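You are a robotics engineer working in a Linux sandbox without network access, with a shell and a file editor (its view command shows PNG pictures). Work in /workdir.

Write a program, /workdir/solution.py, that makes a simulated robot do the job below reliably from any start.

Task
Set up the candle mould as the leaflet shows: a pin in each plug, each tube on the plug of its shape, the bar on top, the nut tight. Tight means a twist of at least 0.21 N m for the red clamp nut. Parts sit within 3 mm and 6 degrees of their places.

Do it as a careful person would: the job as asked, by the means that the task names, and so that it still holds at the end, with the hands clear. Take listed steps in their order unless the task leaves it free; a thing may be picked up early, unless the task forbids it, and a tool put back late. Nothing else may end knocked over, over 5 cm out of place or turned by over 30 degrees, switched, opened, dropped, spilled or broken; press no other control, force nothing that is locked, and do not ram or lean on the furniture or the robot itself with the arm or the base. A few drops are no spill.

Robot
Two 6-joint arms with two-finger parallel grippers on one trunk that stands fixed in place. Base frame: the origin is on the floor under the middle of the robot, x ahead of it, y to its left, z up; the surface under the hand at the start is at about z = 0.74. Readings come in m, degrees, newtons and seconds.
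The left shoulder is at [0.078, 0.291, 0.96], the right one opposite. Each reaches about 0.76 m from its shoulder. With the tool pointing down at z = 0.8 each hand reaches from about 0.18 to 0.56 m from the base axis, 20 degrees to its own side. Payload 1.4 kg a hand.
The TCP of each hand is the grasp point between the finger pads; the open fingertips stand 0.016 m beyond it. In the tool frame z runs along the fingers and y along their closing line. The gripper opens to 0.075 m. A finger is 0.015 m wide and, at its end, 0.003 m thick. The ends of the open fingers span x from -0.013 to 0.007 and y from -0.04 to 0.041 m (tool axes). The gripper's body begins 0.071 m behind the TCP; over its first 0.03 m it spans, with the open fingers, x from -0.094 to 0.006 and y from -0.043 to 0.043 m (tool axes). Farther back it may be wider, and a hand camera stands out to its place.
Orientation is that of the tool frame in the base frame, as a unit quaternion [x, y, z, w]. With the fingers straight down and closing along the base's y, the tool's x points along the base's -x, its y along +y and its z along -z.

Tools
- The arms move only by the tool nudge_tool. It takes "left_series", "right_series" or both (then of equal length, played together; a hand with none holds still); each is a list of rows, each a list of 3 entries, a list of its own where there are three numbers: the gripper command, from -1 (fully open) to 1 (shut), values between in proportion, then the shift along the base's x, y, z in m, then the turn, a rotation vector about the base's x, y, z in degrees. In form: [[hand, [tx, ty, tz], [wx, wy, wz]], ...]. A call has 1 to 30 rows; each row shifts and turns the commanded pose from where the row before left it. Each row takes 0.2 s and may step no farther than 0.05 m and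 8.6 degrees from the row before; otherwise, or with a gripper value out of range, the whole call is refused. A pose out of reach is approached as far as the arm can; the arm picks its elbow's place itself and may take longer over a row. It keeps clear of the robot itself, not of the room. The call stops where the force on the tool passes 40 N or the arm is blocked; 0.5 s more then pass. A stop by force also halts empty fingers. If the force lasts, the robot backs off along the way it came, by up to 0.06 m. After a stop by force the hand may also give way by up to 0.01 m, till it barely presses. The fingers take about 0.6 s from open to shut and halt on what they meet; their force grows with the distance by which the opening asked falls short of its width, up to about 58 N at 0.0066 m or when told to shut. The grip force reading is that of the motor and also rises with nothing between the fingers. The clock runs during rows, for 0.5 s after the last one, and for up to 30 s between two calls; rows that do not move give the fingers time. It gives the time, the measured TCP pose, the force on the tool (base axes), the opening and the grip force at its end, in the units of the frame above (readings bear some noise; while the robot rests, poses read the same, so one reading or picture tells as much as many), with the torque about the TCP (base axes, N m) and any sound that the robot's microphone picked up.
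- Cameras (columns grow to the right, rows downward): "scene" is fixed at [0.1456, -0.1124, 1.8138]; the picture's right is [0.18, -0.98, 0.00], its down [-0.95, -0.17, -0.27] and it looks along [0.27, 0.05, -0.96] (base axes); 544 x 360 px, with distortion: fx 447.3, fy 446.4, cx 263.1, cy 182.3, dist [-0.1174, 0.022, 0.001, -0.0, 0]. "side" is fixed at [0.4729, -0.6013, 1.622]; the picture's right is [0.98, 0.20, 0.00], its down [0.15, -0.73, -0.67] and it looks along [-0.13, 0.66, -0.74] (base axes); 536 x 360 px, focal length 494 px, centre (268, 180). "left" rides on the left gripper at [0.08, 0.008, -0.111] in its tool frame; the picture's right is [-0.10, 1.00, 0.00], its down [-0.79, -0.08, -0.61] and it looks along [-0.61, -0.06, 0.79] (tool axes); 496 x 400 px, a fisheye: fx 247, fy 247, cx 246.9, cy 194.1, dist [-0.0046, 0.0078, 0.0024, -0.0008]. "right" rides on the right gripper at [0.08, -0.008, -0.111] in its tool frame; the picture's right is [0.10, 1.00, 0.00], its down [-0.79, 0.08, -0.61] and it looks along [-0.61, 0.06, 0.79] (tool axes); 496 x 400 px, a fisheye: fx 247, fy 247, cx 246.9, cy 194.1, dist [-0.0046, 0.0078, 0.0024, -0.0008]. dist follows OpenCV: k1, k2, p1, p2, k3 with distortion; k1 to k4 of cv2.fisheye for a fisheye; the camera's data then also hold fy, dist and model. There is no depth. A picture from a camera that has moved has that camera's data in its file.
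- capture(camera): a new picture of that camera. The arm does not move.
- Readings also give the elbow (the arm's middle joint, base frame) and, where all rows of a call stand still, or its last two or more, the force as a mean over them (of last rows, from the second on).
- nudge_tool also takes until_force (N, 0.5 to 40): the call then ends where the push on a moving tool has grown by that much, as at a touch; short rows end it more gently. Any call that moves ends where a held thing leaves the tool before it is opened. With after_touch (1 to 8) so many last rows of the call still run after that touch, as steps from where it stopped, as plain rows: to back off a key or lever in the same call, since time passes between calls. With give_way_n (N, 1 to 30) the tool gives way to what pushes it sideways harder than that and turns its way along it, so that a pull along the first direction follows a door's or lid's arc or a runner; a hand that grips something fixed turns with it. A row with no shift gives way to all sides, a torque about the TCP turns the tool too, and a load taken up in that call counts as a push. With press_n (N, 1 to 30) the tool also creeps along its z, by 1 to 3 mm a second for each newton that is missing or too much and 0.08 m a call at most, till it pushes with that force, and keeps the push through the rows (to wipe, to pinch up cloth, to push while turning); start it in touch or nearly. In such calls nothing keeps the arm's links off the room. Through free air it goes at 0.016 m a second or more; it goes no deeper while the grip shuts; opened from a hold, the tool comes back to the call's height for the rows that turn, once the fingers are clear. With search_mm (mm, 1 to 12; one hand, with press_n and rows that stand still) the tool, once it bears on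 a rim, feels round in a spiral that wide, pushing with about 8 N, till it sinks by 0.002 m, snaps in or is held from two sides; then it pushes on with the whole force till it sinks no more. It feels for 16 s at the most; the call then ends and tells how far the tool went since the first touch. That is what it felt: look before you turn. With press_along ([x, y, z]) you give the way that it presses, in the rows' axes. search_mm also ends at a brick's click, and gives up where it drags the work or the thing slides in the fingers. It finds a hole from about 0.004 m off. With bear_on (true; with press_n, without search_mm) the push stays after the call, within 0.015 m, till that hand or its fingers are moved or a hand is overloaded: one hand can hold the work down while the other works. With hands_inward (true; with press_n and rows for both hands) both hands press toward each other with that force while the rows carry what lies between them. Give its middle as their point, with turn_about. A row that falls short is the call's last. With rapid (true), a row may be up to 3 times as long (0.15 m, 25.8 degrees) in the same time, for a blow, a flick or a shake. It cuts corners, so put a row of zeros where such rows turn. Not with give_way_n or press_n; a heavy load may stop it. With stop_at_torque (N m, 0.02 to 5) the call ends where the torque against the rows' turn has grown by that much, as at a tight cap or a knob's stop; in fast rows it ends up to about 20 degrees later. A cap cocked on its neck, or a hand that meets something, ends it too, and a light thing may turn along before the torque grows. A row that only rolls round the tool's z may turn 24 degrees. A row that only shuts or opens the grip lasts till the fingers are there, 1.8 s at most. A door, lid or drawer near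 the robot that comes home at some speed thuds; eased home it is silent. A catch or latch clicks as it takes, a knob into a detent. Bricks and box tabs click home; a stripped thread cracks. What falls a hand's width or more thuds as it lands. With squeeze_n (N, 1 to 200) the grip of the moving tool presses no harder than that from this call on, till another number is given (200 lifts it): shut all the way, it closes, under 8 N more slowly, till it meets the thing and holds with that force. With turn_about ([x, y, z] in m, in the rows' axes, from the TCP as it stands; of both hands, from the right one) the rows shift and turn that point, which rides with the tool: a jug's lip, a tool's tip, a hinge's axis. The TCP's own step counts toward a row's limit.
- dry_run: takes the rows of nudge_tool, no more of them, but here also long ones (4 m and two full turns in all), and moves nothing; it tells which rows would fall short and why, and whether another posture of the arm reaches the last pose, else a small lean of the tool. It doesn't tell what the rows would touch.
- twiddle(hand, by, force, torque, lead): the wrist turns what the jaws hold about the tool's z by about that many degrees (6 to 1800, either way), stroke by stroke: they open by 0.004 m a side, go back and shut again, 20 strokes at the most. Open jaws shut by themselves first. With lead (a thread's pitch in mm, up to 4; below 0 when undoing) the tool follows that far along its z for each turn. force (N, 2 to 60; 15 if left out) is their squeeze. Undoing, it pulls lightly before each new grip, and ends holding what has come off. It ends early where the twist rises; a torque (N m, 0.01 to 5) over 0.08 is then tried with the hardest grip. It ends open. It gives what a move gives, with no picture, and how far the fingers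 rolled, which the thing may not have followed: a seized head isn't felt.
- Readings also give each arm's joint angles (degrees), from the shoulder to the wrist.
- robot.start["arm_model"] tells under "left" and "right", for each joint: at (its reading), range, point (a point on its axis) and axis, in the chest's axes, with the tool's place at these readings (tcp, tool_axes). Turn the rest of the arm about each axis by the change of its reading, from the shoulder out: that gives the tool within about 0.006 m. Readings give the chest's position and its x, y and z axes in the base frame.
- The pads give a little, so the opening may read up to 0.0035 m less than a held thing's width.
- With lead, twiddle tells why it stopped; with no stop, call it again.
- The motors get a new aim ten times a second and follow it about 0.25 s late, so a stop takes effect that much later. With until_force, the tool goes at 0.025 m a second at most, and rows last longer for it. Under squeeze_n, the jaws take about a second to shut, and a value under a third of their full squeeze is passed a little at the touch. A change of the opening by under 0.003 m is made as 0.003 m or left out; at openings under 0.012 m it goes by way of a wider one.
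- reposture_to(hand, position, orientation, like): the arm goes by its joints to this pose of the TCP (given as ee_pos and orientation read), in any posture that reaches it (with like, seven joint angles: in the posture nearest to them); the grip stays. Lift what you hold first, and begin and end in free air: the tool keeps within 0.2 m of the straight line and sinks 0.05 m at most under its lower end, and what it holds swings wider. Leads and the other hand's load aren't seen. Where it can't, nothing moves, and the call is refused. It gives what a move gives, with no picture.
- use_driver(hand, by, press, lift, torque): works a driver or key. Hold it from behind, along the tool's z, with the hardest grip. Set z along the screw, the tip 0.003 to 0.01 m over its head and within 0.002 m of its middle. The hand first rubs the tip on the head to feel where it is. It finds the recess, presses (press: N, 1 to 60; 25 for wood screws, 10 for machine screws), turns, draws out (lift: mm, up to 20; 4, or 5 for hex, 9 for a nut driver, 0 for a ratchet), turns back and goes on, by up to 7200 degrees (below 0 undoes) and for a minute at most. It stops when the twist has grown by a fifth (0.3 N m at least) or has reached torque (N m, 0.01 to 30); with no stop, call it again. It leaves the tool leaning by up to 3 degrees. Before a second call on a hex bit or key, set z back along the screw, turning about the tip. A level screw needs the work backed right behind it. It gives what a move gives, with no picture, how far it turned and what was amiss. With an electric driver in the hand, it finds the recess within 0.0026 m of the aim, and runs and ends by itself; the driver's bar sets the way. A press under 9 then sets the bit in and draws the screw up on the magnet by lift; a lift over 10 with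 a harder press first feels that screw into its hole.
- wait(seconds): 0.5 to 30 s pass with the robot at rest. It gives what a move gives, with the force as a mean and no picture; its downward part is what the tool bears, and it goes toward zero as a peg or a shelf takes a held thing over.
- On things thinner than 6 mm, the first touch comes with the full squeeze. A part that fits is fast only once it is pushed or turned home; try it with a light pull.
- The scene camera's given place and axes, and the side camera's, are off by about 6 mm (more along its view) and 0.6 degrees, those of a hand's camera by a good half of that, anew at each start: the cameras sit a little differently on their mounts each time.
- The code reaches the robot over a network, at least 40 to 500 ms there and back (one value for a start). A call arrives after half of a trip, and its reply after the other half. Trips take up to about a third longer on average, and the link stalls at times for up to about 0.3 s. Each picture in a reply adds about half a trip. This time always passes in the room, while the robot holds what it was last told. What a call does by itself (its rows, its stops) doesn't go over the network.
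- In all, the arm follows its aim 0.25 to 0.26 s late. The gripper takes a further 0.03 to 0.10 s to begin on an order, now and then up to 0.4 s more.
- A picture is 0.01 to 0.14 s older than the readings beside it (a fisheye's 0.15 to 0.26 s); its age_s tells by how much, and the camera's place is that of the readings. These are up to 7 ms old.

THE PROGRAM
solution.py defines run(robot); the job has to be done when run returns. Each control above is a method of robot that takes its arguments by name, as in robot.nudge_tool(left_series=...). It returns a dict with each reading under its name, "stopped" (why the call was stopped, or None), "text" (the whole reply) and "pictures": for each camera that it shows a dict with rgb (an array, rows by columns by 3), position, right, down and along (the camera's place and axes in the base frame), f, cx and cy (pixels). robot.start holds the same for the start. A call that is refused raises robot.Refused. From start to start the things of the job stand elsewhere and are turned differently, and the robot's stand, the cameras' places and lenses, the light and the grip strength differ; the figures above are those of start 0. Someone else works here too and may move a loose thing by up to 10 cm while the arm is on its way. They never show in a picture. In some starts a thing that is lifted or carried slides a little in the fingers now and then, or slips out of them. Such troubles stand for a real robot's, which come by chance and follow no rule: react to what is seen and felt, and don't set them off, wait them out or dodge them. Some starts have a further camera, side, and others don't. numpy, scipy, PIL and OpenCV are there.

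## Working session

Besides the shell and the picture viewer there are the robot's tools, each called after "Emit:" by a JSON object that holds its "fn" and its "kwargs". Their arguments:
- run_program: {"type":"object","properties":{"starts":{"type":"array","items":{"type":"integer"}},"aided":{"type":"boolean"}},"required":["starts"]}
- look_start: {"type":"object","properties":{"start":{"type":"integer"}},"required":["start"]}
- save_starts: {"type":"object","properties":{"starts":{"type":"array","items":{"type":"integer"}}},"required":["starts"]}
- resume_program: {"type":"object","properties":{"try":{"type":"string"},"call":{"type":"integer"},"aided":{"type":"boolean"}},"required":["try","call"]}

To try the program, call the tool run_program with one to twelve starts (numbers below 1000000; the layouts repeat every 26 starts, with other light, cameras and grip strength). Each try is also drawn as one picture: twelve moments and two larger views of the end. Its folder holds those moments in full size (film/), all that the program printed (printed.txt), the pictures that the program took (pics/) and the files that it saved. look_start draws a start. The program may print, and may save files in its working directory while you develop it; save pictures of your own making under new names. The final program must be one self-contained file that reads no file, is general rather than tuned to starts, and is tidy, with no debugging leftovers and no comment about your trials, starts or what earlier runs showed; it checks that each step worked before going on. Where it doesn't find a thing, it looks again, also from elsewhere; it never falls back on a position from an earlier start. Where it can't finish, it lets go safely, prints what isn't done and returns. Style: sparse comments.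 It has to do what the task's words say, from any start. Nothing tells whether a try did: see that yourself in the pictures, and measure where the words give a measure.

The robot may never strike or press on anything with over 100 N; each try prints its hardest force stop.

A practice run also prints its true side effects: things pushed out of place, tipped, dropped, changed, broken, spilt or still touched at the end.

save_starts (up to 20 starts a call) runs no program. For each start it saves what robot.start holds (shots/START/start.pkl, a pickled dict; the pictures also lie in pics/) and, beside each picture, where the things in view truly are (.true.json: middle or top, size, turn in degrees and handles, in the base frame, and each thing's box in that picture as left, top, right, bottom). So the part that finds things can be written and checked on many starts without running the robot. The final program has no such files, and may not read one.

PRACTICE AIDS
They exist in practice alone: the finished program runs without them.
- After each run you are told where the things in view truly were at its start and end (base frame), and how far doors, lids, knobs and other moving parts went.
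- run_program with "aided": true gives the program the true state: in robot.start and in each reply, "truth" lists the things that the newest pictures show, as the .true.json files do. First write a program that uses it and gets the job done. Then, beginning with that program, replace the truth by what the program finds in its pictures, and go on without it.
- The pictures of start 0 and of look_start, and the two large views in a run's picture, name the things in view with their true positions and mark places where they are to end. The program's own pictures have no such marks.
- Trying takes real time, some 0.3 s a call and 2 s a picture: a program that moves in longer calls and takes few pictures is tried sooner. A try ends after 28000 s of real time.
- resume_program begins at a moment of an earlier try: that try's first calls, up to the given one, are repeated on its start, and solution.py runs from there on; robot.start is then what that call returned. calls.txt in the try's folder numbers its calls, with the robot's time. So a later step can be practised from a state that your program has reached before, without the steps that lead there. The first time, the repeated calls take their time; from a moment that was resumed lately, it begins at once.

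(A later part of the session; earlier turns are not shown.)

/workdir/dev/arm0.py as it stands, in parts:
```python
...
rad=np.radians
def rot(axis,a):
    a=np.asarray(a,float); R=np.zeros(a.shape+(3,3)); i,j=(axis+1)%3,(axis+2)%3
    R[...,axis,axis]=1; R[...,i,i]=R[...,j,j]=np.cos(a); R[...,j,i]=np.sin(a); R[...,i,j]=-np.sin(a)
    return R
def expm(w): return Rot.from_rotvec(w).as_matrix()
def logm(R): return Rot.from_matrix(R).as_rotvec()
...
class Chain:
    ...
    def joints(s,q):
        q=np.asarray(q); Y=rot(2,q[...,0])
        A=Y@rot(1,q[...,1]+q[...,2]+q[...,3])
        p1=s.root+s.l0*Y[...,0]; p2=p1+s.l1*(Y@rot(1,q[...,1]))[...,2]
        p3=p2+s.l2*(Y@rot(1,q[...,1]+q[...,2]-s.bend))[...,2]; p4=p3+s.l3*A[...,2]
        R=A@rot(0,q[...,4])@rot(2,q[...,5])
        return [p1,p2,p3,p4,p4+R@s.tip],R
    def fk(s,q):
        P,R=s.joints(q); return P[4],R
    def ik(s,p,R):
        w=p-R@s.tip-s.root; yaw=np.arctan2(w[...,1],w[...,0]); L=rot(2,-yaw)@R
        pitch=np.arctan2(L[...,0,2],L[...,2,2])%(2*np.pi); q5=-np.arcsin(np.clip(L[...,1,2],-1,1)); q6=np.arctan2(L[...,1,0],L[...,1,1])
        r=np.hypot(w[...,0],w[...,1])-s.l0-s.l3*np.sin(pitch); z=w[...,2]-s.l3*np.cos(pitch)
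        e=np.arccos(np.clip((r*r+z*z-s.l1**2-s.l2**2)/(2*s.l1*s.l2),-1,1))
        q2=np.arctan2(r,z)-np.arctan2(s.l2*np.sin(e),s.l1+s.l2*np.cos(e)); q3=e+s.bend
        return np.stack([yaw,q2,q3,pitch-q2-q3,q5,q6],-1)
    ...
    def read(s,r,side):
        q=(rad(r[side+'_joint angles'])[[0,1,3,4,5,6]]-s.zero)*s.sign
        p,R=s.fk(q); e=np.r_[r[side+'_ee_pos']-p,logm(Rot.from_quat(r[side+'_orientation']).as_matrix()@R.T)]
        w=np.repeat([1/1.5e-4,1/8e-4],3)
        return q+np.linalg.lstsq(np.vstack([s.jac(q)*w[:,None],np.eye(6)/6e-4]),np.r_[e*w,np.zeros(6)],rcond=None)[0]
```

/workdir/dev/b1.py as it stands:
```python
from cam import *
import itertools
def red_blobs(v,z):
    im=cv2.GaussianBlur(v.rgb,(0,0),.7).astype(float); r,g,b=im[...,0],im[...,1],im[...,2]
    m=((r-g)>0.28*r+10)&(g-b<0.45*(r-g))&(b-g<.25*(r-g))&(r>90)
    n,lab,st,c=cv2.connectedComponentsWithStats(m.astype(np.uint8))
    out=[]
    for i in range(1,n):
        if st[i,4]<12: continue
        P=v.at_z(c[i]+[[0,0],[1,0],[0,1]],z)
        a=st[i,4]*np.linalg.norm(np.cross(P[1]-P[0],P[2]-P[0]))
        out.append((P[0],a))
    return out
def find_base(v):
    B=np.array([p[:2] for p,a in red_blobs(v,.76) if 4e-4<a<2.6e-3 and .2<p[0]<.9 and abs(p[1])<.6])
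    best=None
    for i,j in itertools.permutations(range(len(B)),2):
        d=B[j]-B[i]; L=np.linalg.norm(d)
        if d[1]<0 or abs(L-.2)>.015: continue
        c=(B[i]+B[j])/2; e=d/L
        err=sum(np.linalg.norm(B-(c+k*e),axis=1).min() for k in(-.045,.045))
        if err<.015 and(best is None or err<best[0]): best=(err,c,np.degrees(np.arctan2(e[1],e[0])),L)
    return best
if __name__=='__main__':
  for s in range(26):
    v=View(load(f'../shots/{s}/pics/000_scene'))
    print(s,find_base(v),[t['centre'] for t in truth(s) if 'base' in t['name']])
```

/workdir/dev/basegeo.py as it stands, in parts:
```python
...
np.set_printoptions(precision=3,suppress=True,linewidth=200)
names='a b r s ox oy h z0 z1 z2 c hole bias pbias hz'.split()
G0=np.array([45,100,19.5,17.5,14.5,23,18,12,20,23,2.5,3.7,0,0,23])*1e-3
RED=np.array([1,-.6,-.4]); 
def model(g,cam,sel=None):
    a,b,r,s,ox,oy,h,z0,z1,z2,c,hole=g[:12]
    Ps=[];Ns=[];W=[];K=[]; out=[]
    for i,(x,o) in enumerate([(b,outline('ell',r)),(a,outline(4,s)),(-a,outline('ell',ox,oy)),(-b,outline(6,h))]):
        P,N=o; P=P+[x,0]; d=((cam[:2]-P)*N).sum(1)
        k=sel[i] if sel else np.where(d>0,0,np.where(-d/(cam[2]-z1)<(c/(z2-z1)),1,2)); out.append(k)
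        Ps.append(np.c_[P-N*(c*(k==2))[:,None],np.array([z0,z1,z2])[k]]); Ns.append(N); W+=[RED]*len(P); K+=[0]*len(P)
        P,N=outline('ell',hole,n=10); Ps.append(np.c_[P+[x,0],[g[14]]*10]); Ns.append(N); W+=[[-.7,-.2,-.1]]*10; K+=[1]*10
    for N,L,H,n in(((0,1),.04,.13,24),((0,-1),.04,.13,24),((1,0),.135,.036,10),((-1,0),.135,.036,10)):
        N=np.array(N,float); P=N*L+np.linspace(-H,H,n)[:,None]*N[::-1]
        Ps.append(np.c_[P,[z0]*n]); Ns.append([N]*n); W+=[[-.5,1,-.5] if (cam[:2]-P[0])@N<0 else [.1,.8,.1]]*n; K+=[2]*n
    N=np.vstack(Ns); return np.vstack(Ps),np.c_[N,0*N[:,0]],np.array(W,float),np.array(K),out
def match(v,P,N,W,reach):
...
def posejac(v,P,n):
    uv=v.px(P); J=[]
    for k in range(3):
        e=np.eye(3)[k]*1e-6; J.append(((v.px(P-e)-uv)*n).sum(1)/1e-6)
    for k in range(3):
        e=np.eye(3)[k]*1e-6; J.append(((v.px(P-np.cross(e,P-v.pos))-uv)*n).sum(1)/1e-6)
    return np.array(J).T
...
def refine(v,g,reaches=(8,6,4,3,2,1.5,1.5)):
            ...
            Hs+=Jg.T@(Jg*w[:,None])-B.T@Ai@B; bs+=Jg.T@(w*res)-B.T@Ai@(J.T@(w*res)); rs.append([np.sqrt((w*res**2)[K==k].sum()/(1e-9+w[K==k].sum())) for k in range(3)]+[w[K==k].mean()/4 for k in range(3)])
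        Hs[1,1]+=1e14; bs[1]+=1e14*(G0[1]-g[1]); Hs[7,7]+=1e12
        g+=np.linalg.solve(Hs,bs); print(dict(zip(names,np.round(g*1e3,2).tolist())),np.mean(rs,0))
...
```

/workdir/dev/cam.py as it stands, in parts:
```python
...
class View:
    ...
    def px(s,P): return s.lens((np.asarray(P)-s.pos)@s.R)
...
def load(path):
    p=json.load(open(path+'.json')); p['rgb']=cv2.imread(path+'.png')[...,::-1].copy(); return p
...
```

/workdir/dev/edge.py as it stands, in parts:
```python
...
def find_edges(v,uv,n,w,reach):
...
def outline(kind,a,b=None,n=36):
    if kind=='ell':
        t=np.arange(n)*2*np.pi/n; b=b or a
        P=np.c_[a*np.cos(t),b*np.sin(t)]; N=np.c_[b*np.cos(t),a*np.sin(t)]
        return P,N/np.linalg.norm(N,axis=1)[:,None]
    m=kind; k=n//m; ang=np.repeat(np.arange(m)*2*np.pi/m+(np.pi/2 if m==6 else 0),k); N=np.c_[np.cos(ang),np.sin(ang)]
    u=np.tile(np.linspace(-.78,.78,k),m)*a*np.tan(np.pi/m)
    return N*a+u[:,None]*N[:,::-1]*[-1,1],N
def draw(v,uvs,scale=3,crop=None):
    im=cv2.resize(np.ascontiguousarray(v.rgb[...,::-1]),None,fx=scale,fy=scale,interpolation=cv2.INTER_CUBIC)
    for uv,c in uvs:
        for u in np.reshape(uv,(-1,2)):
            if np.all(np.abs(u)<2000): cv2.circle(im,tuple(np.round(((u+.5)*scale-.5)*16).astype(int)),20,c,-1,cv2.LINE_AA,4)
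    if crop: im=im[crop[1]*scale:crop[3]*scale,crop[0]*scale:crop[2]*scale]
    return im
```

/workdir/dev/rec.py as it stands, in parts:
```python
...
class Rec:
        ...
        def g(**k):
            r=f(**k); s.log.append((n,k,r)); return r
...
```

View /tmp/a.png

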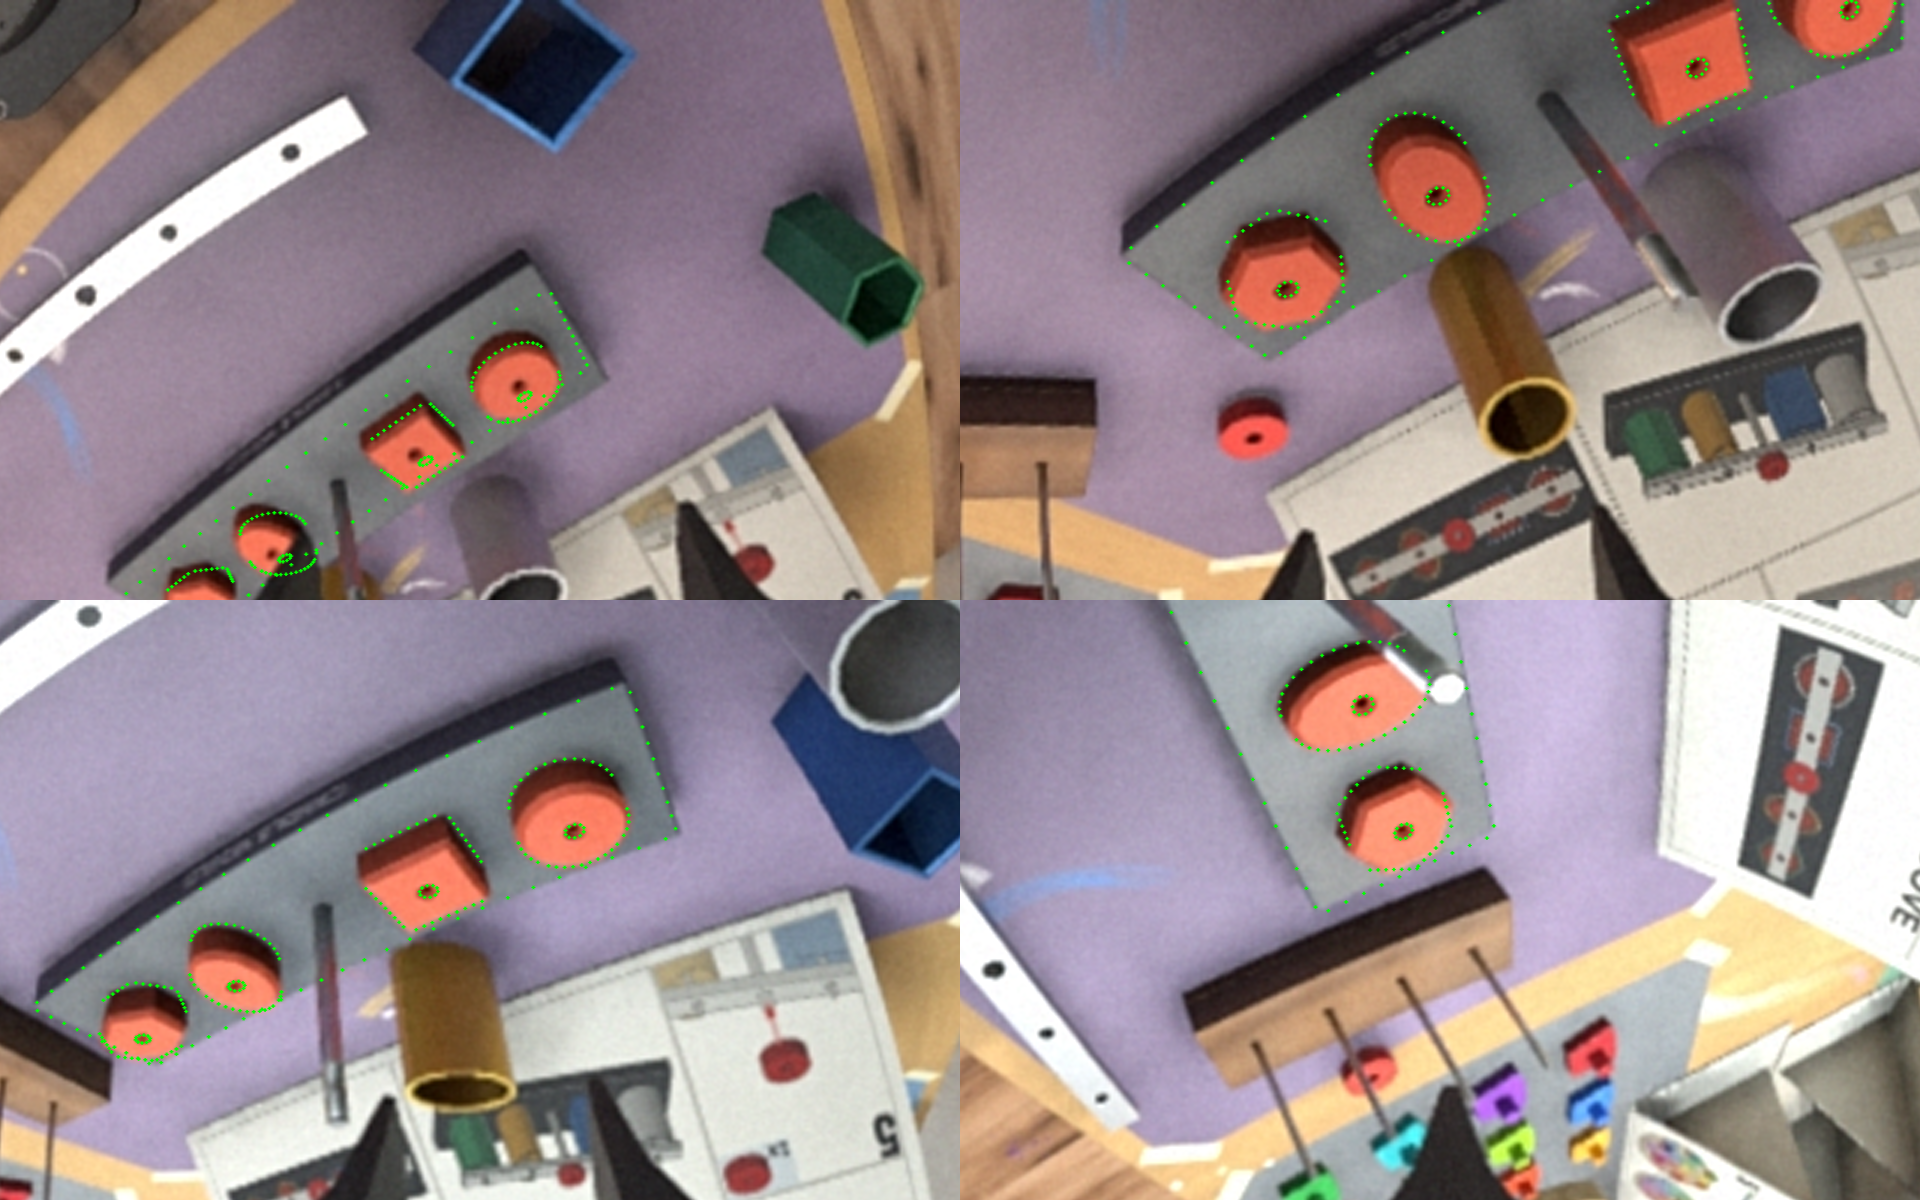

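```bash
cd /workdir/dev; sed -i 's/+(np.pi\/2 if m==6 else 0)//' edge.py; python3 - <<'E'
s=open('basegeo.py').read()
s=s.replace("[45,100,19.5,17.5,14.5,23,18,12,20,23,2.5,3.7,0,0,23]","[44,100,19.6,17.7,14.9,23.1,18,12,26,28,2,3.4,0,0,28,0,135,40]").replace("pbias hz'","pbias hz zb L W'")
s=s.replace("(((0,1),.04,.13,24),((0,-1),.04,.13,24),((1,0),.135,.036,10),((-1,0),.135,.036,10))","(((0,1),g[17],.13,24),((0,-1),g[17],.13,24),((1,0),g[16],.036,10),((-1,0),g[16],.036,10))")
s=s.replace("if (cam[:2]-P[0])@N<0 else [.1,.8,.1]]*n; K+=[2]*n","if (cam[:2]-P[0])@N<0 else [.1,.8,.1]]*n; K+=[2]*n\n        f=(cam[:2]-P[0])@N>.06; Ps.append(np.c_[P,[g[15]]*n]); Ns.append([N]*n); W+=[np.array([-.3,-.3,-.3])*f+1e-9]*n; K+=[2]*n")
s=s.replace("Hs[1,1]+=1e14; bs[1]+=1e14*(G0[1]-g[1]);","Hs[16,16]+=1e14; Hs[12,12]+=1e14; Hs[13,13]+=1e14;").replace("v.q>70","v.q>80")
open('basegeo.py','w').write(s)
E
python3 basegeo.py
```

```text
[ 72.  71.  78.  86.  81.  47.  55.  62.  74.  82.  86.  74.  84.  87.  91.  80.  80.  80.  99.  94.  96.  94.  97.  84.  68.  87.  93.  72. 102.  51.  47.  56.  96.  84.  77.  70.  89.  96.  95.
  99. 101.  57.  92.  93.  64.  89.  49.  47.  45.  94.  89.  49.  68.  28.  78. 107. 103.  92.  95.  89.  97.  88.  54.  61.  94. 104.  55.  61.  96.  98. 102.  87.  83.  90.  96.  85.  61.  80.
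 109.  58.  88.  91.  91.  92.  96.  85.  90.  93. 103.  98.  50.  83.  84.  59.  86.  69.  83.  86.  52.  64.  60.  68.  68.  60.   5.  93. 104.  94.]
{'a': 44.22, 'b': 100.44, 'r': 19.14, 's': 17.26, 'ox': 14.38, 'oy': 22.68, 'h': 17.63, 'z0': 12.0, 'z1': 26.47, 'z2': 28.4, 'c': 1.69, 'hole': 3.47, 'bias': -0.0, 'pbias': -0.0, 'hz': 28.19, 'zb': -3.22, 'L': 135.0, 'W': 39.95} [0.27  0.262 0.36  0.595 0.408 0.107]
{'a': 44.27, 'b': 100.54, 'r': 19.08, 's': 17.18, 'ox': 14.29, 'oy': 22.63, 'h': 17.56, 'z0': 12.0, 'z1': 26.49, 'z2': 28.53, 'c': 1.66, 'hole': 3.5, 'bias': -0.0, 'pbias': -0.0, 'hz': 28.22, 'zb': -4.4, 'L': 135.0, 'W': 39.97} [0.186 0.235 0.299 0.678 0.424 0.15 ]
{'a': 44.29, 'b': 100.58, 'r': 19.07, 's': 17.17, 'ox': 14.28, 'oy': 22.62, 'h': 17.55, 'z0': 12.0, 'z1': 26.47, 'z2': 28.52, 'c': 1.63, 'hole': 3.51, 'bias': -0.0, 'pbias': -0.0, 'hz': 28.22, 'zb': -4.53, 'L': 135.0, 'W': 40.0} [0.174 0.231 0.225 0.688 0.426 0.172]
{'a': 44.3, 'b': 100.6, 'r': 19.07, 's': 17.17, 'ox': 14.27, 'oy': 22.62, 'h': 17.55, 'z0': 12.0, 'z1': 26.48, 'z2': 28.53, 'c': 1.63, 'hole': 3.51, 'bias': -0.0, 'pbias': -0.0, 'hz': 28.23, 'zb': -4.54, 'L': 135.0, 'W': 40.02} [0.173 0.229 0.226 0.69  0.426 0.172]
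{'a': 44.3, 'b': 100.61, 'r': 19.07, 's': 17.17, 'ox': 14.27, 'oy': 22.62, 'h': 17.55, 'z0': 12.0, 'z1': 26.48, 'z2': 28.53, 'c': 1.63, 'hole': 3.51, 'bias': -0.0, 'pbias': -0.0, 'hz': 28.23, 'zb': -4.54, 'L': 135.0, 'W': 40.02} [0.173 0.229 0.226 0.69  0.427 0.172]
{'a': 44.3, 'b': 100.61, 'r': 19.07, 's': 17.17, 'ox': 14.27, 'oy': 22.62, 'h': 17.55, 'z0': 12.0, 'z1': 26.49, 'z2': 28.53, 'c': 1.62, 'hole': 3.51, 'bias': -0.0, 'pbias': -0.0, 'hz': 28.23, 'zb': -4.54, 'L': 135.0, 'W': 40.02} [0.173 0.229 0.227 0.69  0.427 0.171]
```

```bash
cd /workdir/dev
cat > armcal.py <<'E'
from basegeo import *
from scipy.optimize import least_squares
V,g=pickle.load(open('/tmp/V.pkl','rb'))
g=np.array([44,100,19,17.1,14.2,22.5,17.5,16,30.3,32.3,1.65,3.5,0,0,32,-.2,134.3,39.8])*1e-3
for v in V:
    v.img=v.rgb.astype(np.float32); v.pos=v.pos*.994+[0,0,.004]; v.H,w,res,K=refine(v,g,(3,2,1.5,1.5)); v.q=w[K==0].mean()/np.mean((np.abs(v.px(model(g,v.pos)[0][K==0])-[248,200])<[244,196]).all(1)); v.img=None
pickle.dump((V,g),open('/tmp/V2.pkl','wb'))
E
python3 armcal.py; cat > armcal2.py <<'E'
from basegeo import *
from scipy.optimize import least_squares
import sys
V,g=pickle.load(open('/tmp/V2.pkl','rb'))
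def grav(C,q):
    P,R=C.joints(q); Y=rot(2,q[0]); A=Y@rot(1,q[1:4].sum())
    com=[(P[0]+P[1])/2,(P[1]+P[2])/2,(P[2]+P[3])/2,P[3]+R@[0,0,.07]]; m=[1.2,1.0,.6,1.0]
    ax=[Y[:,1]]*3+[A[:,0]]
    return np.array([0]+[sum(np.cross(com[k]-P[j],[0,0,-9.8*m[k]])@ax[j] for k in range(j,4)) for j in range(4)]+[np.cross([0,0,1.]*np.array(0)+R@[.01,0,0],[0,0,-9.8])@R[:,2]])
for st in(0,3,4):
  S=pickle.load(open(f'../runs/006_start{st}/log.pkl','rb'))[0][2]
  for side in('left','right'):
    C=Chain(S,side); U=[v for v in V if v.st==st and v.side==side and v.q>.5]
    q0=C.read(S,side); p,R=C.fk(q0); v0=View(S['pictures'][side]); mp=(v0.pos-p)@R; mR=R.T@v0.R
    tb,Rb=U[0].base
    if st==0: tb=np.array([.48,.145,.74]); Rb=rot(2,np.pi/2)
    if st==3: tb=np.array([.53,-.005,.74]); Rb=rot(2,np.pi/2)
    if st==4: Rb=rot(2,np.pi/4)
    for v in U:
        Rt=v.read[1]@mR.T; v.j=C.ik(v.read[0]-Rt@mp,Rt); v.tau=grav(C,v.j)
    if len(sys.argv)>1:
      for v in U: print(np.degrees(v.j).round(),'dp',(Rb@v.pos+tb-v.read[0])*1e3,'dR',np.degrees(logm(Rb@v.R@v.read[1].T)),'sd',np.sqrt(np.diag(np.linalg.inv(v.H)))[[0,1,2,3]]*[1e3,1e3,1e3,57])
    def err(x):
        E=[]
        for v in U:
            p,R=C.fk(v.j+x[:6]+x[12:18]*v.tau); Rw=rot(2,x[20])@Rb; tw=tb+[x[18],x[19],x[21]]; Rw=expm([x[22],x[23],0])@Rw
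            pc=(p+R@(mp+x[6:9])-tw)@Rw; Rc=Rw.T@R@expm(x[9:12])@mR
            E.append(np.r_[pc-v.pos,logm(Rc@v.R.T)])
        return np.array(E)
    L=[np.linalg.cholesky(np.linalg.inv(np.linalg.inv(v.H)+np.diag([3e-4]*3+[1e-3]*3)**2)).T for v in U]
    for name,sg in(('off',[.03]*6+[.003]*3+[.006]*3+[1e-7]*6+[.02,.02,.02,1e-6,1e-6,1e-6]),('off+sag',[.03]*6+[.003]*3+[.006]*3+[.02]*6+[.02,.02,.02,1e-6,1e-6,1e-6])):
        sg=np.array(sg)
        if st!=4: sg[18:21]=1e-4
        f=lambda y:np.r_[np.concatenate([l@e for l,e in zip(L,err(y*sg))]),y]
        r=least_squares(f,np.zeros(24),loss='soft_l1'); x=r.x*sg; E=err(x)
        tgt=[e[:3]+np.cross(e[3:],-v.pos) for e,v in zip(E,U)]
        print(st,side,name,len(U),'chi',round(np.sqrt(np.mean(r.fun[:-24]**2)),2),'off',np.degrees(x[:6]).round(1),'mount',(x[6:9]*1e3).round(1),np.degrees(x[9:12]).round(1),'sag',np.degrees(x[12:18]).round(2),'b',(x[18:20]*1e3).round(1),'rms tgt',(np.std(tgt,0)*1e3).round(1),np.degrees(E[:,3:].std(0)).round(2))
E
python3 armcal2.py v | sed -n '1,19p'; python3 armcal2.py
```

```text
[-17.   5. 107.  49. -10.   6.] dp [ 3.088  9.862 -1.891] dR [ 2.947  2.278 -4.625] sd [1.466 2.479 2.431 0.561]
[-10.  20.  97.  58.  -3.  -2.] dp [-0.176  9.755 -3.798] dR [ 1.508  1.677 -5.199] sd [1.133 2.129 2.018 0.521]
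[-18.  12. 102.  44.  11.   2.] dp [  2.802  12.338 -10.034] dR [ 2.893 -0.01  -4.171] sd [1.107 1.754 1.558 0.442]
[-36.  19.  88.  52. -12. -13.] dp [ 2.436 15.012 -6.206] dR [ 4.058  0.668 -4.331] sd [1.442 1.95  1.53  0.44 ]
[-35.  28.  79.  51. -10.  -8.] dp [-1.023 13.96  -7.721] dR [ 3.978 -0.232 -4.656] sd [1.165 1.87  1.237 0.445]
[-35.  29.  86.  38. -19.  -3.] dp [ 1.935 17.296 -6.174] dR [ 4.203  0.403 -4.228] sd [1.481 1.74  1.254 0.484]
[-38.  29.  88.  40. -14.   7.] dp [ 5.447 14.992 -5.353] dR [ 4.053 -0.213 -4.339] sd [1.321 1.486 1.111 0.418]
[-35.  20. 100.  27. -26.  -9.] dp [ 0.361 13.612 -6.307] dR [ 5.24   1.217 -3.826] sd [1.209 1.374 1.182 0.416]
[-36.  23.  98.  28. -18. -11.] dp [ 2.624 15.145 -7.366] dR [ 5.041  0.559 -3.673] sd [0.823 1.094 0.98  0.349]
[-36.   8. 118.  20.   2.  -4.] dp [ 8.571 13.053 -9.178] dR [ 4.307 -0.301 -3.903] sd [1.049 0.885 1.162 0.307]
[-28.   4. 116.  24.   4. -27.] dp [  1.175  11.707 -13.883] dR [ 4.349  0.05  -3.982] sd [1.272 1.198 1.384 0.349]
[ -9.   4. 116.  45.   1. -23.] dp [-1.684  8.863 -5.193] dR [ 2.148  2.275 -4.875] sd [1.645 1.726 2.231 0.468]
[-27.  12. 100.  53.  -4. -39.] dp [-1.354 13.927 -6.638] dR [ 2.935  1.676 -4.808] sd [1.839 2.026 1.895 0.464]
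[-13.  22.  84.  60.  -4. -46.] dp [-13.699   7.833 -10.083] dR [ 2.3    1.196 -5.067] sd [1.316 2.272 1.257 0.479]
[-11.  37.  63.  79.  -0. -21.] dp [-9.206  8.387 -5.375] dR [ 1.288  0.67  -5.15 ] sd [1.296 2.593 1.271 0.514]
[-18.   8. 110.  45. -10. -56.] dp [-6.989  8.119 -8.642] dR [ 2.843  2.769 -4.559] sd [1.396 1.564 1.512 0.41 ]
[ -5.   6. 115.  21.   3. -32.] dp [ -7.126   5.906 -15.398] dR [ 3.698  1.252 -3.728] sd [0.836 1.468 1.277 0.42 ]
[ -3.   6. 119.  18.   8. -25.] dp [ -3.113   6.893 -13.105] dR [ 3.37   1.442 -3.888] sd [0.728 1.089 1.22  0.355]
0 left off 18 chi 3.4 off [-0.2  1.1 -0.5  1.4 -0.5  5. ] mount [5.7 2.9 3.6] [-0.3  0.1  0. ] sag [ 0. -0.  0.  0.  0.  0.] b [-2.6  0.1] rms tgt [2.6 1.1 1.3] [0.57 0.21 0.16]
0 left off 18 chi 3.4 off [-0.2  1.1 -0.5  1.4 -0.5  5. ] mount [5.7 2.9 3.6] [-0.3  0.1  0. ] sag [ 0. -0.  0.  0.  0.  0.] b [-2.6  0.1] rms tgt [2.6 1.1 1.3] [0.57 0.21 0.16]
0 left off+sag 18 chi 2.98 off [ 0.2  3.1 -2.4  1.9 -0.2  5.4] mount [8.  0.8 5.6] [-0.5 -0.   0. ] sag [-0.   -0.16  0.04  0.79 -0.05 -1.72] b [-0.1  0. ] rms tgt [2.7 0.9 0.5] [0.41 0.19 0.16]
0 right off 18 chi 1.88 off [-0.9  0.5  0.7  0.2 -1.   1.1] mount [-0.  -1.5  2.3] [-0.2  0.2  0.1] sag [ 0. -0.  0.  0.  0.  0.] b [-0.  0.] rms tgt [1.4 1.5 0.9] [0.4  0.25 0.18]
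0 right off+sag 18 chi 1.79 off [-0.8  0.2  1.   0.2 -0.9  1.1] mount [ 0.2 -1.9  5.6] [-0.3  0.1  0.1] sag [ 0.   -0.01 -0.06  0.56  1.05  1.55] b [-0.  0.] rms tgt [1.4 1.4 0.7] [0.39 0.21 0.15]
3 left off 17 chi 2.76 off [-1.2 -0.5  1.5 -2.9 -2.6  3.1] mount [ 0.2 -1.5 -1.8] [-1.  -0.4  0.1] sag [-0.  0.  0.  0.  0.  0.] b [0. 0.] rms tgt [1.8 1.6 0.9] [0.42 0.34 0.18]
3 left off+sag 17 chi 2.67 off [-1.2 -2.4  0.9 -3.1 -2.4  3.2] mount [-0.6 -2.8  2.4] [-1.3 -0.3  0.1] sag [ 0.    0.09  0.26  0.12  1.03 -1.66] b [0. 0.] rms tgt [1.7 1.7 1. ] [0.43 0.31 0.19]
3 right off 18 chi 2.06 off [-0.4  0.4  0.5 -0.4 -0.5  1.2] mount [ 2.1  2.4 -3.8] [ 0.2 -0.3 -0. ] sag [0. 0. 0. 0. 0. 0.] b [0. 0.] rms tgt [1.8 0.7 0.8] [0.34 0.23 0.17]
3 right off+sag 18 chi 1.94 off [-0.4 -1.3 -0.2 -0.7 -0.5  1.2] mount [ 1.7  2.4 -0.4] [ 0.3 -0.2 -0. ] sag [-0.    0.09  0.26  0.15  0.41  0.54] b [-0. -0.] rms tgt [1.7 0.8 0.9] [0.28 0.23 0.18]
4 left off 18 chi 2.35 off [-0.1  0.   1.1 -2.2 -1.3 -1.5] mount [ 5.9 -3.6 -2.9] [ 0.  -0.3  0. ] sag [-0. -0. -0.  0.  0.  0.] b [  6.4 -13.4] rms tgt [2.1 0.6 0.8] [0.35 0.22 0.21]
4 left off+sag 18 chi 2.29 off [-0.1 -0.6  2.6 -2.3 -1.3 -1.4] mount [ 6.2 -3.6 -1.3] [ 0.  -0.4  0. ] sag [-0.    0.03 -0.23  0.39  1.19  0.12] b [  6.  -12.7] rms tgt [2.  0.6 0.7] [0.35 0.22 0.21]
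4 right off 17 chi 1.89 off [ 0.1  0.4  0.2 -2.  -0.6  0.5] mount [ 5.5  0.  -4.6] [ 0.3 -0.3  0. ] sag [ 0.  0.  0. -0.  0.  0.] b [ 5.8 -8.6] rms tgt [0.8 1.8 0.9] [0.84 0.12 0.23]
4 right off+sag 17 chi 1.83 off [ 0.2 -0.8 -0.7 -1.8 -0.5  0.7] mount [ 6.  -0.1 -1.3] [ 0.3 -0.4  0. ] sag [-0.    0.05  0.2   0.12  1.11  0.55] b [ 4.8 -8.3] rms tgt [0.8 1.7 0.8] [0.85 0.15 0.18]
```

```bash
cd /workdir/dev; cat > armcal3.py <<'E'
from basegeo import *
from scipy.optimize import least_squares
import sys
V,g=pickle.load(open('/tmp/V2.pkl','rb'))
def grav(C,q):
    P,R=C.joints(q); Y=rot(2,q[0]); A=Y@rot(1,q[1:4].sum())
    com=[(P[0]+P[1])/2,(P[1]+P[2])/2,(P[2]+P[3])/2,P[3]+R@[0.005,0,.07]]; m=[1.2,1.0,.6,1.0]
    ax=[Y[:,1]]*3+[A[:,0]]
    return np.array([0]+[sum(np.cross(com[k]-P[j],[0,0,-9.8*m[k]])@ax[j] for k in range(j,4)) for j in range(4)]+[np.cross(R@[.01,0,0],[0,0,-9.8])@R[:,2]])
sets=[]
for st in(0,3,4):
  log=pickle.load(open(f'../runs/006_start{st}/log.pkl','rb')); S=log[0][2]
  for side in('left','right'):
    C=Chain(S,side); U=[v for v in V if v.st==st and v.side==side and v.q>.5]
    q0=C.read(S,side); p,R=C.fk(q0); v0=View(S['pictures'][side]); mp=(v0.pos-p)@R; mR=R.T@v0.R
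    play=np.zeros(6); last=q0; PL={}
    for i,(nm,k,r) in enumerate(log):
        if nm=='nudge_tool': q=C.read(r,side); play=np.clip(play+(q-last)/rad(.3),-1,1); last=q
        PL[i]=play
    tb,Rb=U[0].base
    if st==0: tb=np.array([.48,.145,.74]); Rb=rot(2,np.pi/2)
    if st==3: tb=np.array([.53,-.005,.74]); Rb=rot(2,np.pi/2)
    if st==4: tb=tb+[.0055,-.0105,0]; Rb=rot(2,np.pi/4)
    for v in U:
        Rt=v.read[1]@mR.T; v.j=C.ik(v.read[0]-Rt@mp,Rt); v.tau=grav(C,v.j); v.play=PL[v.i]
    J=np.array([v.j for v in U]); T=np.array([v.tau for v in U]); PLa=np.array([v.play for v in U])
    VP=np.array([v.pos for v in U]); VR=np.array([v.R for v in U])
    def err(x):
        p,R=C.fk(J+x[:6]+x[12:18]*T+x[21:27]*PLa+x[27:33]*np.tanh(T/[1,.1,.1,.05,.03,.01])); Rw=rot(2,x[20])@Rb; tw=tb+[x[18],x[19],0]
        pc=(p+R@(mp+x[6:9])-tw)@Rw; Rc=Rw.T@R@expm(x[9:12])@mR
        return np.c_[pc-VP,logm(Rc@VR.transpose(0,2,1))]
    L=np.array([np.linalg.cholesky(np.linalg.inv(np.linalg.inv(v.H)+np.diag([2e-4]*3+[5e-4]*3)**2)).T for v in U])
    sg=np.array([.03]*6+[.003]*3+[.006]*3+[.01]*6+[.005 if st==4 else 1e-4]*2+[1e-4]+[.01]*6+[1e-6,1e-6,1e-6,.01,.01,.01])
    f=lambda y:np.r_[np.einsum('nij,nj->ni',L,err(y*sg)).ravel(),y]
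    r=least_squares(f,np.zeros(33),loss='soft_l1'); x=r.x*sg; E=err(x)
    tgt=E[:,:3]+np.cross(E[:,3:],-VP)
    print(st,side,len(U),'chi',round(np.sqrt(np.mean(r.fun[:-33]**2)),2),'off',np.degrees(x[:6]).round(1),'mount',(x[6:9]*1e3).round(1),np.degrees(x[9:12]).round(1),'rms tgt',(np.std(tgt,0)*1e3).round(1),np.degrees(E[:,3:].std(0)).round(2))
    print('      sag',np.degrees(x[12:18]).round(2),'play',np.degrees(x[21:27]).round(2),'gsign',np.degrees(x[30:33]).round(2))
E
python3 armcal3.py
```

```text
0 left 18 chi 3.0 off [ 0.1  3.1 -4.   2.2 -0.2  5.2] mount [7.1 1.2 5.4] [-0.5  0.   0. ] rms tgt [1.8 0.6 0.3] [0.39 0.16 0.15]
      sag [ 0.   -0.13  0.28  0.32  0.82 -0.34] play [-0.22 -0.04  0.02  0.01 -0.02 -0.07] gsign [ 0.22 -0.16 -0.1 ]
0 right 18 chi 1.36 off [-0.7  0.3 -0.1  0.5 -0.8  1.2] mount [-0.1 -3.1  4.3] [-0.5 -0.1  0.1] rms tgt [0.8 0.8 0.7] [0.47 0.14 0.11]
      sag [-0.    0.    0.11  0.23  1.42  0.14] play [-0.15 -0.05 -0.04 -0.01 -0.05 -0.03] gsign [0.05 0.   0.08]
3 left 17 chi 2.33 off [-1.  -1.3  2.2 -2.6 -2.1  3.3] mount [ 0.3 -2.5 -1. ] [-1.3 -0.4  0.1] rms tgt [0.9 0.9 1. ] [0.44 0.32 0.24]
      sag [-0.    0.07 -0.12 -0.01  0.47  0.1 ] play [-0.2  -0.03 -0.04 -0.08 -0.03  0.02] gsign [-0.17  0.08 -0.07]
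3 right 18 chi 1.38 off [-0.3 -0.4 -0.5 -0.  -0.3  1.4] mount [ 1.7  0.6 -2. ] [ 0.1 -0.5  0. ] rms tgt [0.6 0.5 0.7] [0.36 0.18 0.12]
      sag [ 0.    0.07  0.14  0.26  0.97 -0.14] play [-0.15 -0.05 -0.02  0.01 -0.03 -0.02] gsign [-0.    0.02  0.04]
4 left 18 chi 1.41 off [-0.3 -0.6  1.6 -2.  -1.2 -1.4] mount [ 5.5 -3.7 -0.2] [-0.  -0.3  0. ] rms tgt [0.5 0.3 0.6] [0.33 0.21 0.13]
      sag [-0.    0.04 -0.14  0.62  0.74  0.16] play [-0.18 -0.08 -0.05 -0.03 -0.08 -0.09] gsign [-0.13  0.06 -0.01]
4 right 17 chi 1.33 off [-0.3 -0.1 -0.8 -1.7 -0.6  0.4] mount [ 5.2 -0.1 -3.4] [ 0.2 -0.5  0. ] rms tgt [0.7 0.6 0.8] [0.81 0.14 0.14]
      sag [-0.    0.03  0.19  0.09  0.75  0.02] play [-0.13 -0.04 -0.04 -0.03 -0.12 -0.04] gsign [-0.14 -0.01  0.02]
```

```bash
cd /workdir/dev
python3 - <<'E'
from basegeo import *
V,g=pickle.load(open('/tmp/V2.pkl','rb'))
ims=[]
for gap in(.075,.0375,0.0):
    U=[v for v in V if v.st==3 and v.side=='left' and abs(v.last['left_finger_gap']-gap)<.004]
    print([v.last['left_finger_gap'] for v in U])
    m=np.mean([v.rgb for v in U],0)
    ims.append(cv2.resize((255*(m[145:345,90:410]/255)**.45).astype(np.uint8),None,fx=3,fy=3,interpolation=cv2.INTER_CUBIC))
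log=pickle.load(open('../runs/006_start0/log.pkl','rb'))
p=[r for n,k,r in log if n=='capture'][0]['pictures']['scene']['rgb']
s=cv2.imread('../shots/5/pics/000_side.png')[...,::-1]
ims.append(cv2.resize(s[:200,108:428],None,fx=3,fy=3,interpolation=cv2.INTER_CUBIC))
cv2.imwrite('/tmp/a.png',np.vstack([np.hstack(ims[:2]),np.hstack(ims[2:])])[...,::-1])
E
```

```text
[0.075, 0.075, 0.075, 0.075, 0.075, 0.075]
[0.038, 0.038, 0.038]
[0.0, 0.0, 0.0]
```

View /tmp/a.png

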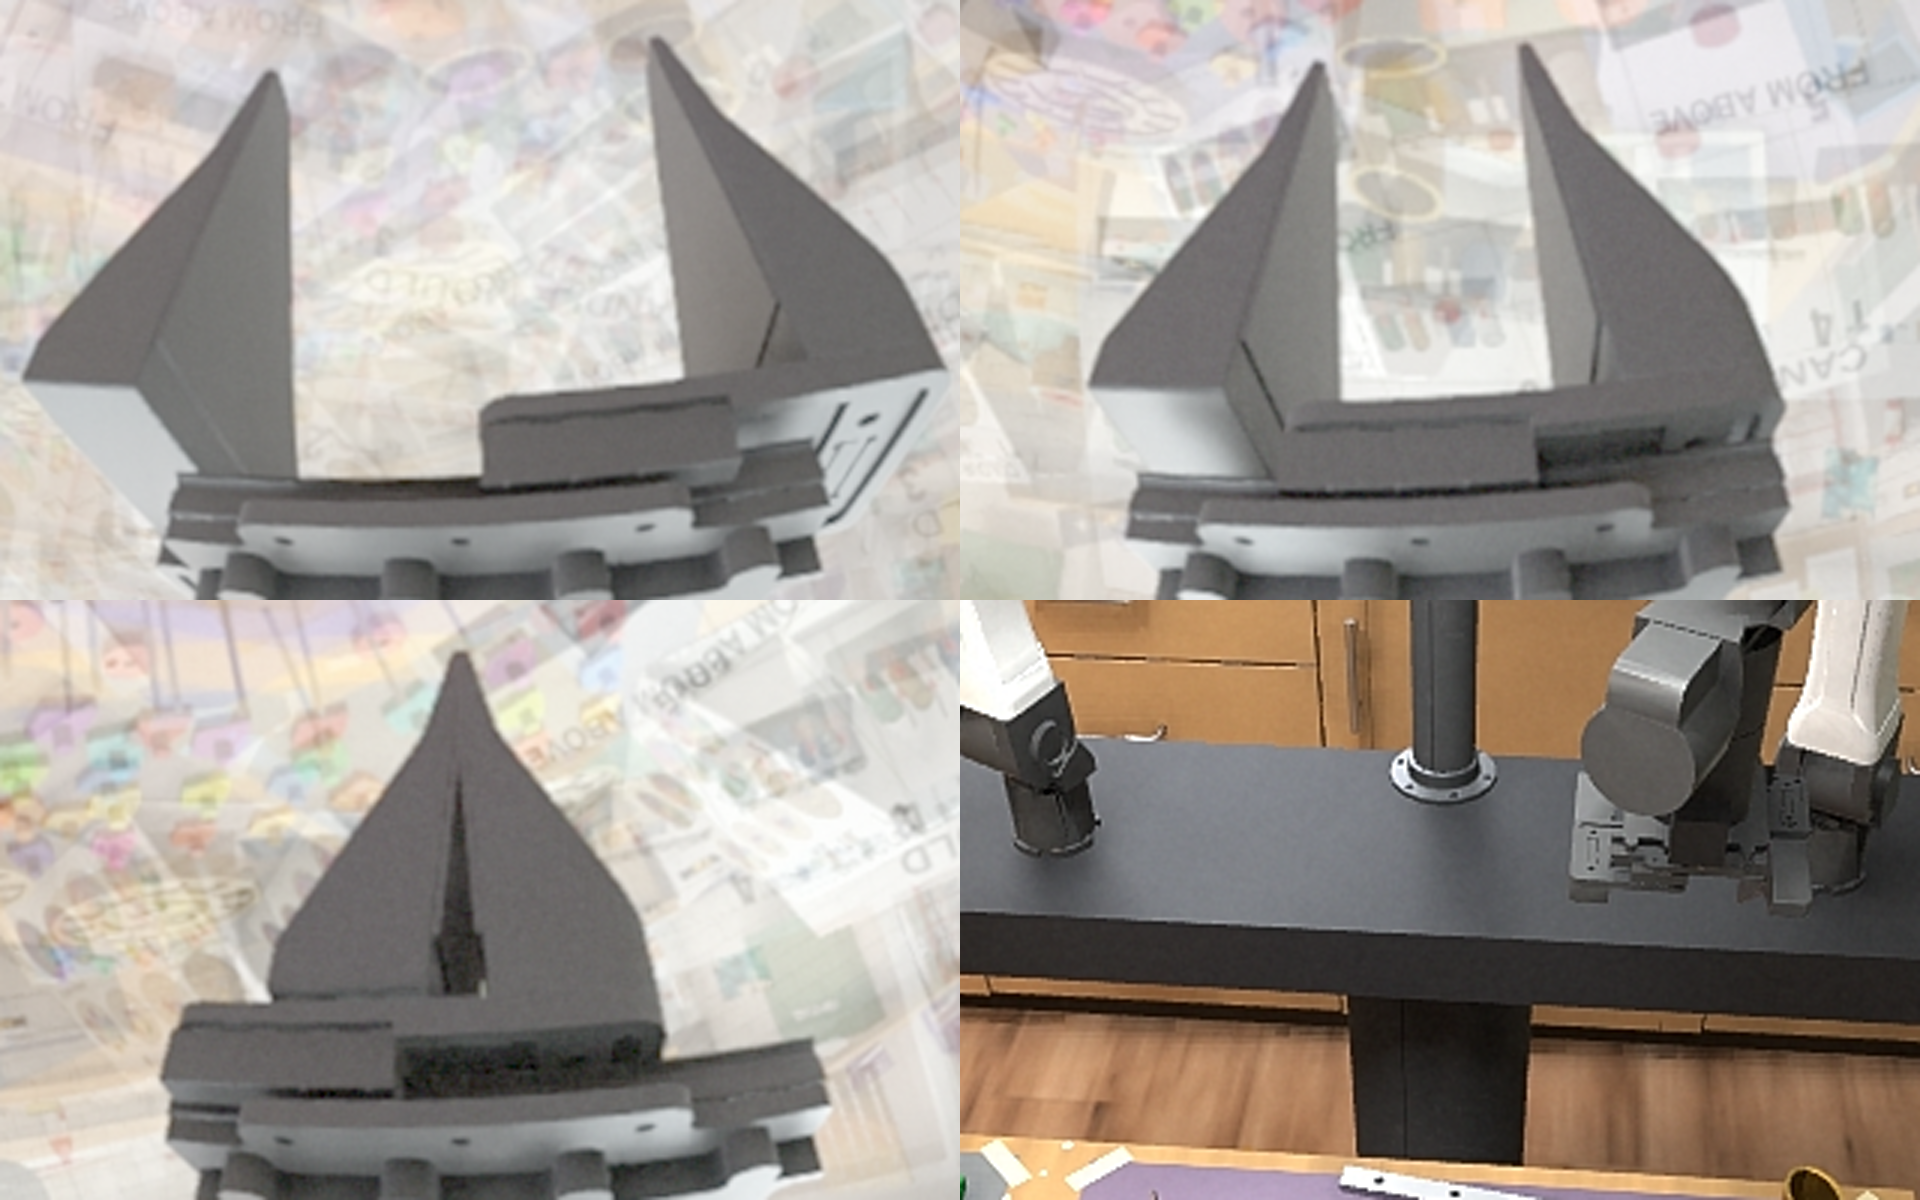

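```bash
cd /workdir/dev; cat > fing.py <<'E'
from basegeo import *
from scipy.optimize import least_squares
V,g=pickle.load(open('/tmp/V2.pkl','rb'))
F=[]; keys={}
def add(p,side,S,gap,key):
    v=View(p); C=Chain(S,side); t,R=C.fk(C.read(S,side)); v0=View(S['pictures'][side])
    v.pos=(v0.pos-t)@R; v.R=R.T@v0.R; v.m=(v.pos,v.R); v.gap=gap; v.img=np.sqrt(v.rgb.astype(np.float32)*64); v.k=keys.setdefault(key,len(keys)); v.side=side; F.append(v)
for st in(0,3,4):
    log=pickle.load(open(f'../runs/006_start{st}/log.pkl','rb'))
    for nm,k,r in log:
        if nm=='nudge_tool': last=r
        if nm=='capture' and k['camera']!='scene': s=k['camera']; add(r['pictures'][s],s,log[0][2],last[s+'_finger_gap'],(st,s))
for st in range(26):
    S=pickle.load(open(f'../shots/{st}/start.pkl','rb'))
    for s in('left','right'): add(S['pictures'][s],s,S,.075,(st,s))
for s in('left','right'): print(s,np.mean([v.m[0] for v in F if v.side==s],0)*1e3,np.degrees(logm(np.array([v.m[1] for v in F if v.side==s]))).mean(0))
ZO=np.array([15,5,-5,-15,-30,-42,-52])*1e-3; ZI=np.array([14,5,-10,-30])*1e-3
g0=np.r_[[.003]*7,np.array([2,5,8,13,21,27,30])*1e-3,np.array([-4,-10,-18,-30])*1e-3,[0]*4,.0,.016]
def fmodel(g,gap):
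    P=[];T=[];N=[]
    for sg in(1,-1):
        O=np.c_[g[:7],sg*(gap/2+g[7:14]),ZO]; I=np.c_[g[14:18],sg*(gap/2+g[18:22]),ZI]
        for L,ny in((O,sg),(I,-sg)):
            for a,b in zip(L,L[1:]):
                for t in(.125,.375,.625,.875): P.append(a+(b-a)*t); T.append(b-a); N.append([0,ny,0])
        for y in(.0007,.001,.0013): P.append([g[22],sg*(gap/2+y),g[23]]); T.append([0,.01,0]); N.append([0,0,1])
    return np.array(P),np.array(T),np.array(N,float)
def fmatch(v,g,reach):
    P,T,N=fmodel(g,v.gap); uv=v.px(P); t=v.px(P+1e-2*T)-uv; n=t[:,::-1]*[1,-1]; n/=np.linalg.norm(n,axis=1)[:,None]
    n*=np.sign(((v.px(P+1e-4*N)-uv)*n).sum(1))[:,None]
    off,st=find_edges(v,uv,n,np.full((len(P),3),-1/3),reach)
    ok=(N[:,1]*P[:,1]>=0)|(v.gap>.025)
    return P,uv+off[:,None]*n,n,np.clip((st-4)/10,0,1)*ok
M=np.zeros((len(keys),6)); g=g0.copy(); ng=len(g)
for reach in(12,10,8,6,4,3,2,2,2):
    n_=ng+6*len(keys); sig=np.r_[[.006]*23,.0003,np.tile([.003]*3+[.005]*3,len(keys))]
    H=np.diag(1/sig**2); b=np.r_[g0-g,-M.ravel()]/sig**2; rs=[]
    for v in F:
        v.pos=v.m[0]+M[v.k,:3]; v.R=expm(M[v.k,3:])@v.m[1]
        P,m,n,w=fmatch(v,g,reach); uv=v.px(P); res=((m-uv)*n).sum(1); w=w/(1+(res/max(.7,reach/2))**2)**2/.7**2
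        Jg=np.array([((v.px(fmodel(g+1e-6*e,v.gap)[0])-uv)*n).sum(1)/1e-6 for e in np.eye(ng)]).T
        J=np.c_[Jg,posejac(v,P,n)]; ix=np.r_[:ng,ng+6*v.k+np.arange(6)]
        H[np.ix_(ix,ix)]+=J.T@(J*w[:,None]); b[ix]+=J.T@(w*res); rs.append([np.sqrt((w*res**2).sum()/w.sum()),w.mean()*.49])
    d=np.linalg.solve(H,b); g+=d[:ng]; M+=d[ng:].reshape(-1,6); print(reach,np.mean(rs,0))
print('outer x',g[:7]*1e3,'y',g[7:14]*1e3); print('inner x',g[14:18]*1e3,'y',g[18:22]*1e3,'tip',g[22:]*1e3)
print(M[:6]*np.repeat([1e3,57.3],3)); print('sd',M.std(0)*np.repeat([1e3,57.3],3),'mean',M.mean(0)*np.repeat([1e3,57.3],3))
cv2.imwrite('/tmp/a.png',np.vstack([np.hstack([draw(v,[(v.px(fmodel(g,v.gap)[0]),(0,255,0))],2,(80,140,420,320)) for v in F[k:k+5:2]]) for k in(1,55)]))
E
python3 fing.py
```

```text
left [  80.334    7.858 -111.415] [-28.452 -31.359  91.79 ]
right [  80.335   -7.916 -111.265] [-30.57  -27.714  81.103]Traceback (most recent call last):
  File "/workdir/dev/fing.py", line 40, in <module>
    P,m,n,w=fmatch(v,g,reach); uv=v.px(P); res=((m-uv)*n).sum(1); w=w/(1+(res/max(.7,reach/2))**2)**2/.7**2
            ~~~~~~^^^^^^^^^^^
  File "/workdir/dev/fing.py", line 29, in fmatch
    P,T,N=fmodel(g,v.gap); uv=v.px(P); t=v.px(P+1e-2*T)-uv; n=t[:,::-1]*[1,-1]; n/=np.linalg.norm(n,axis=1)[:,None]
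                              ~~~~^^^
  File "/workdir/dev/cam.py", line 20, in px
    def px(s,P): return s.lens((np.asarray(P)-s.pos)@s.R)
                        ~~~~~~^^^^^^^^^^^^^^^^^^^^^^^^^^^
  File "/workdir/dev/cam.py", line 14, in lens
    xy=X[...,:2]*(t*(1+u*(k[0]+u*(k[1]+u*(k[2]+u*k[3]))))/r)[...,None]
                          ~^^^
TypeError: 'int' object is not subscriptable
```

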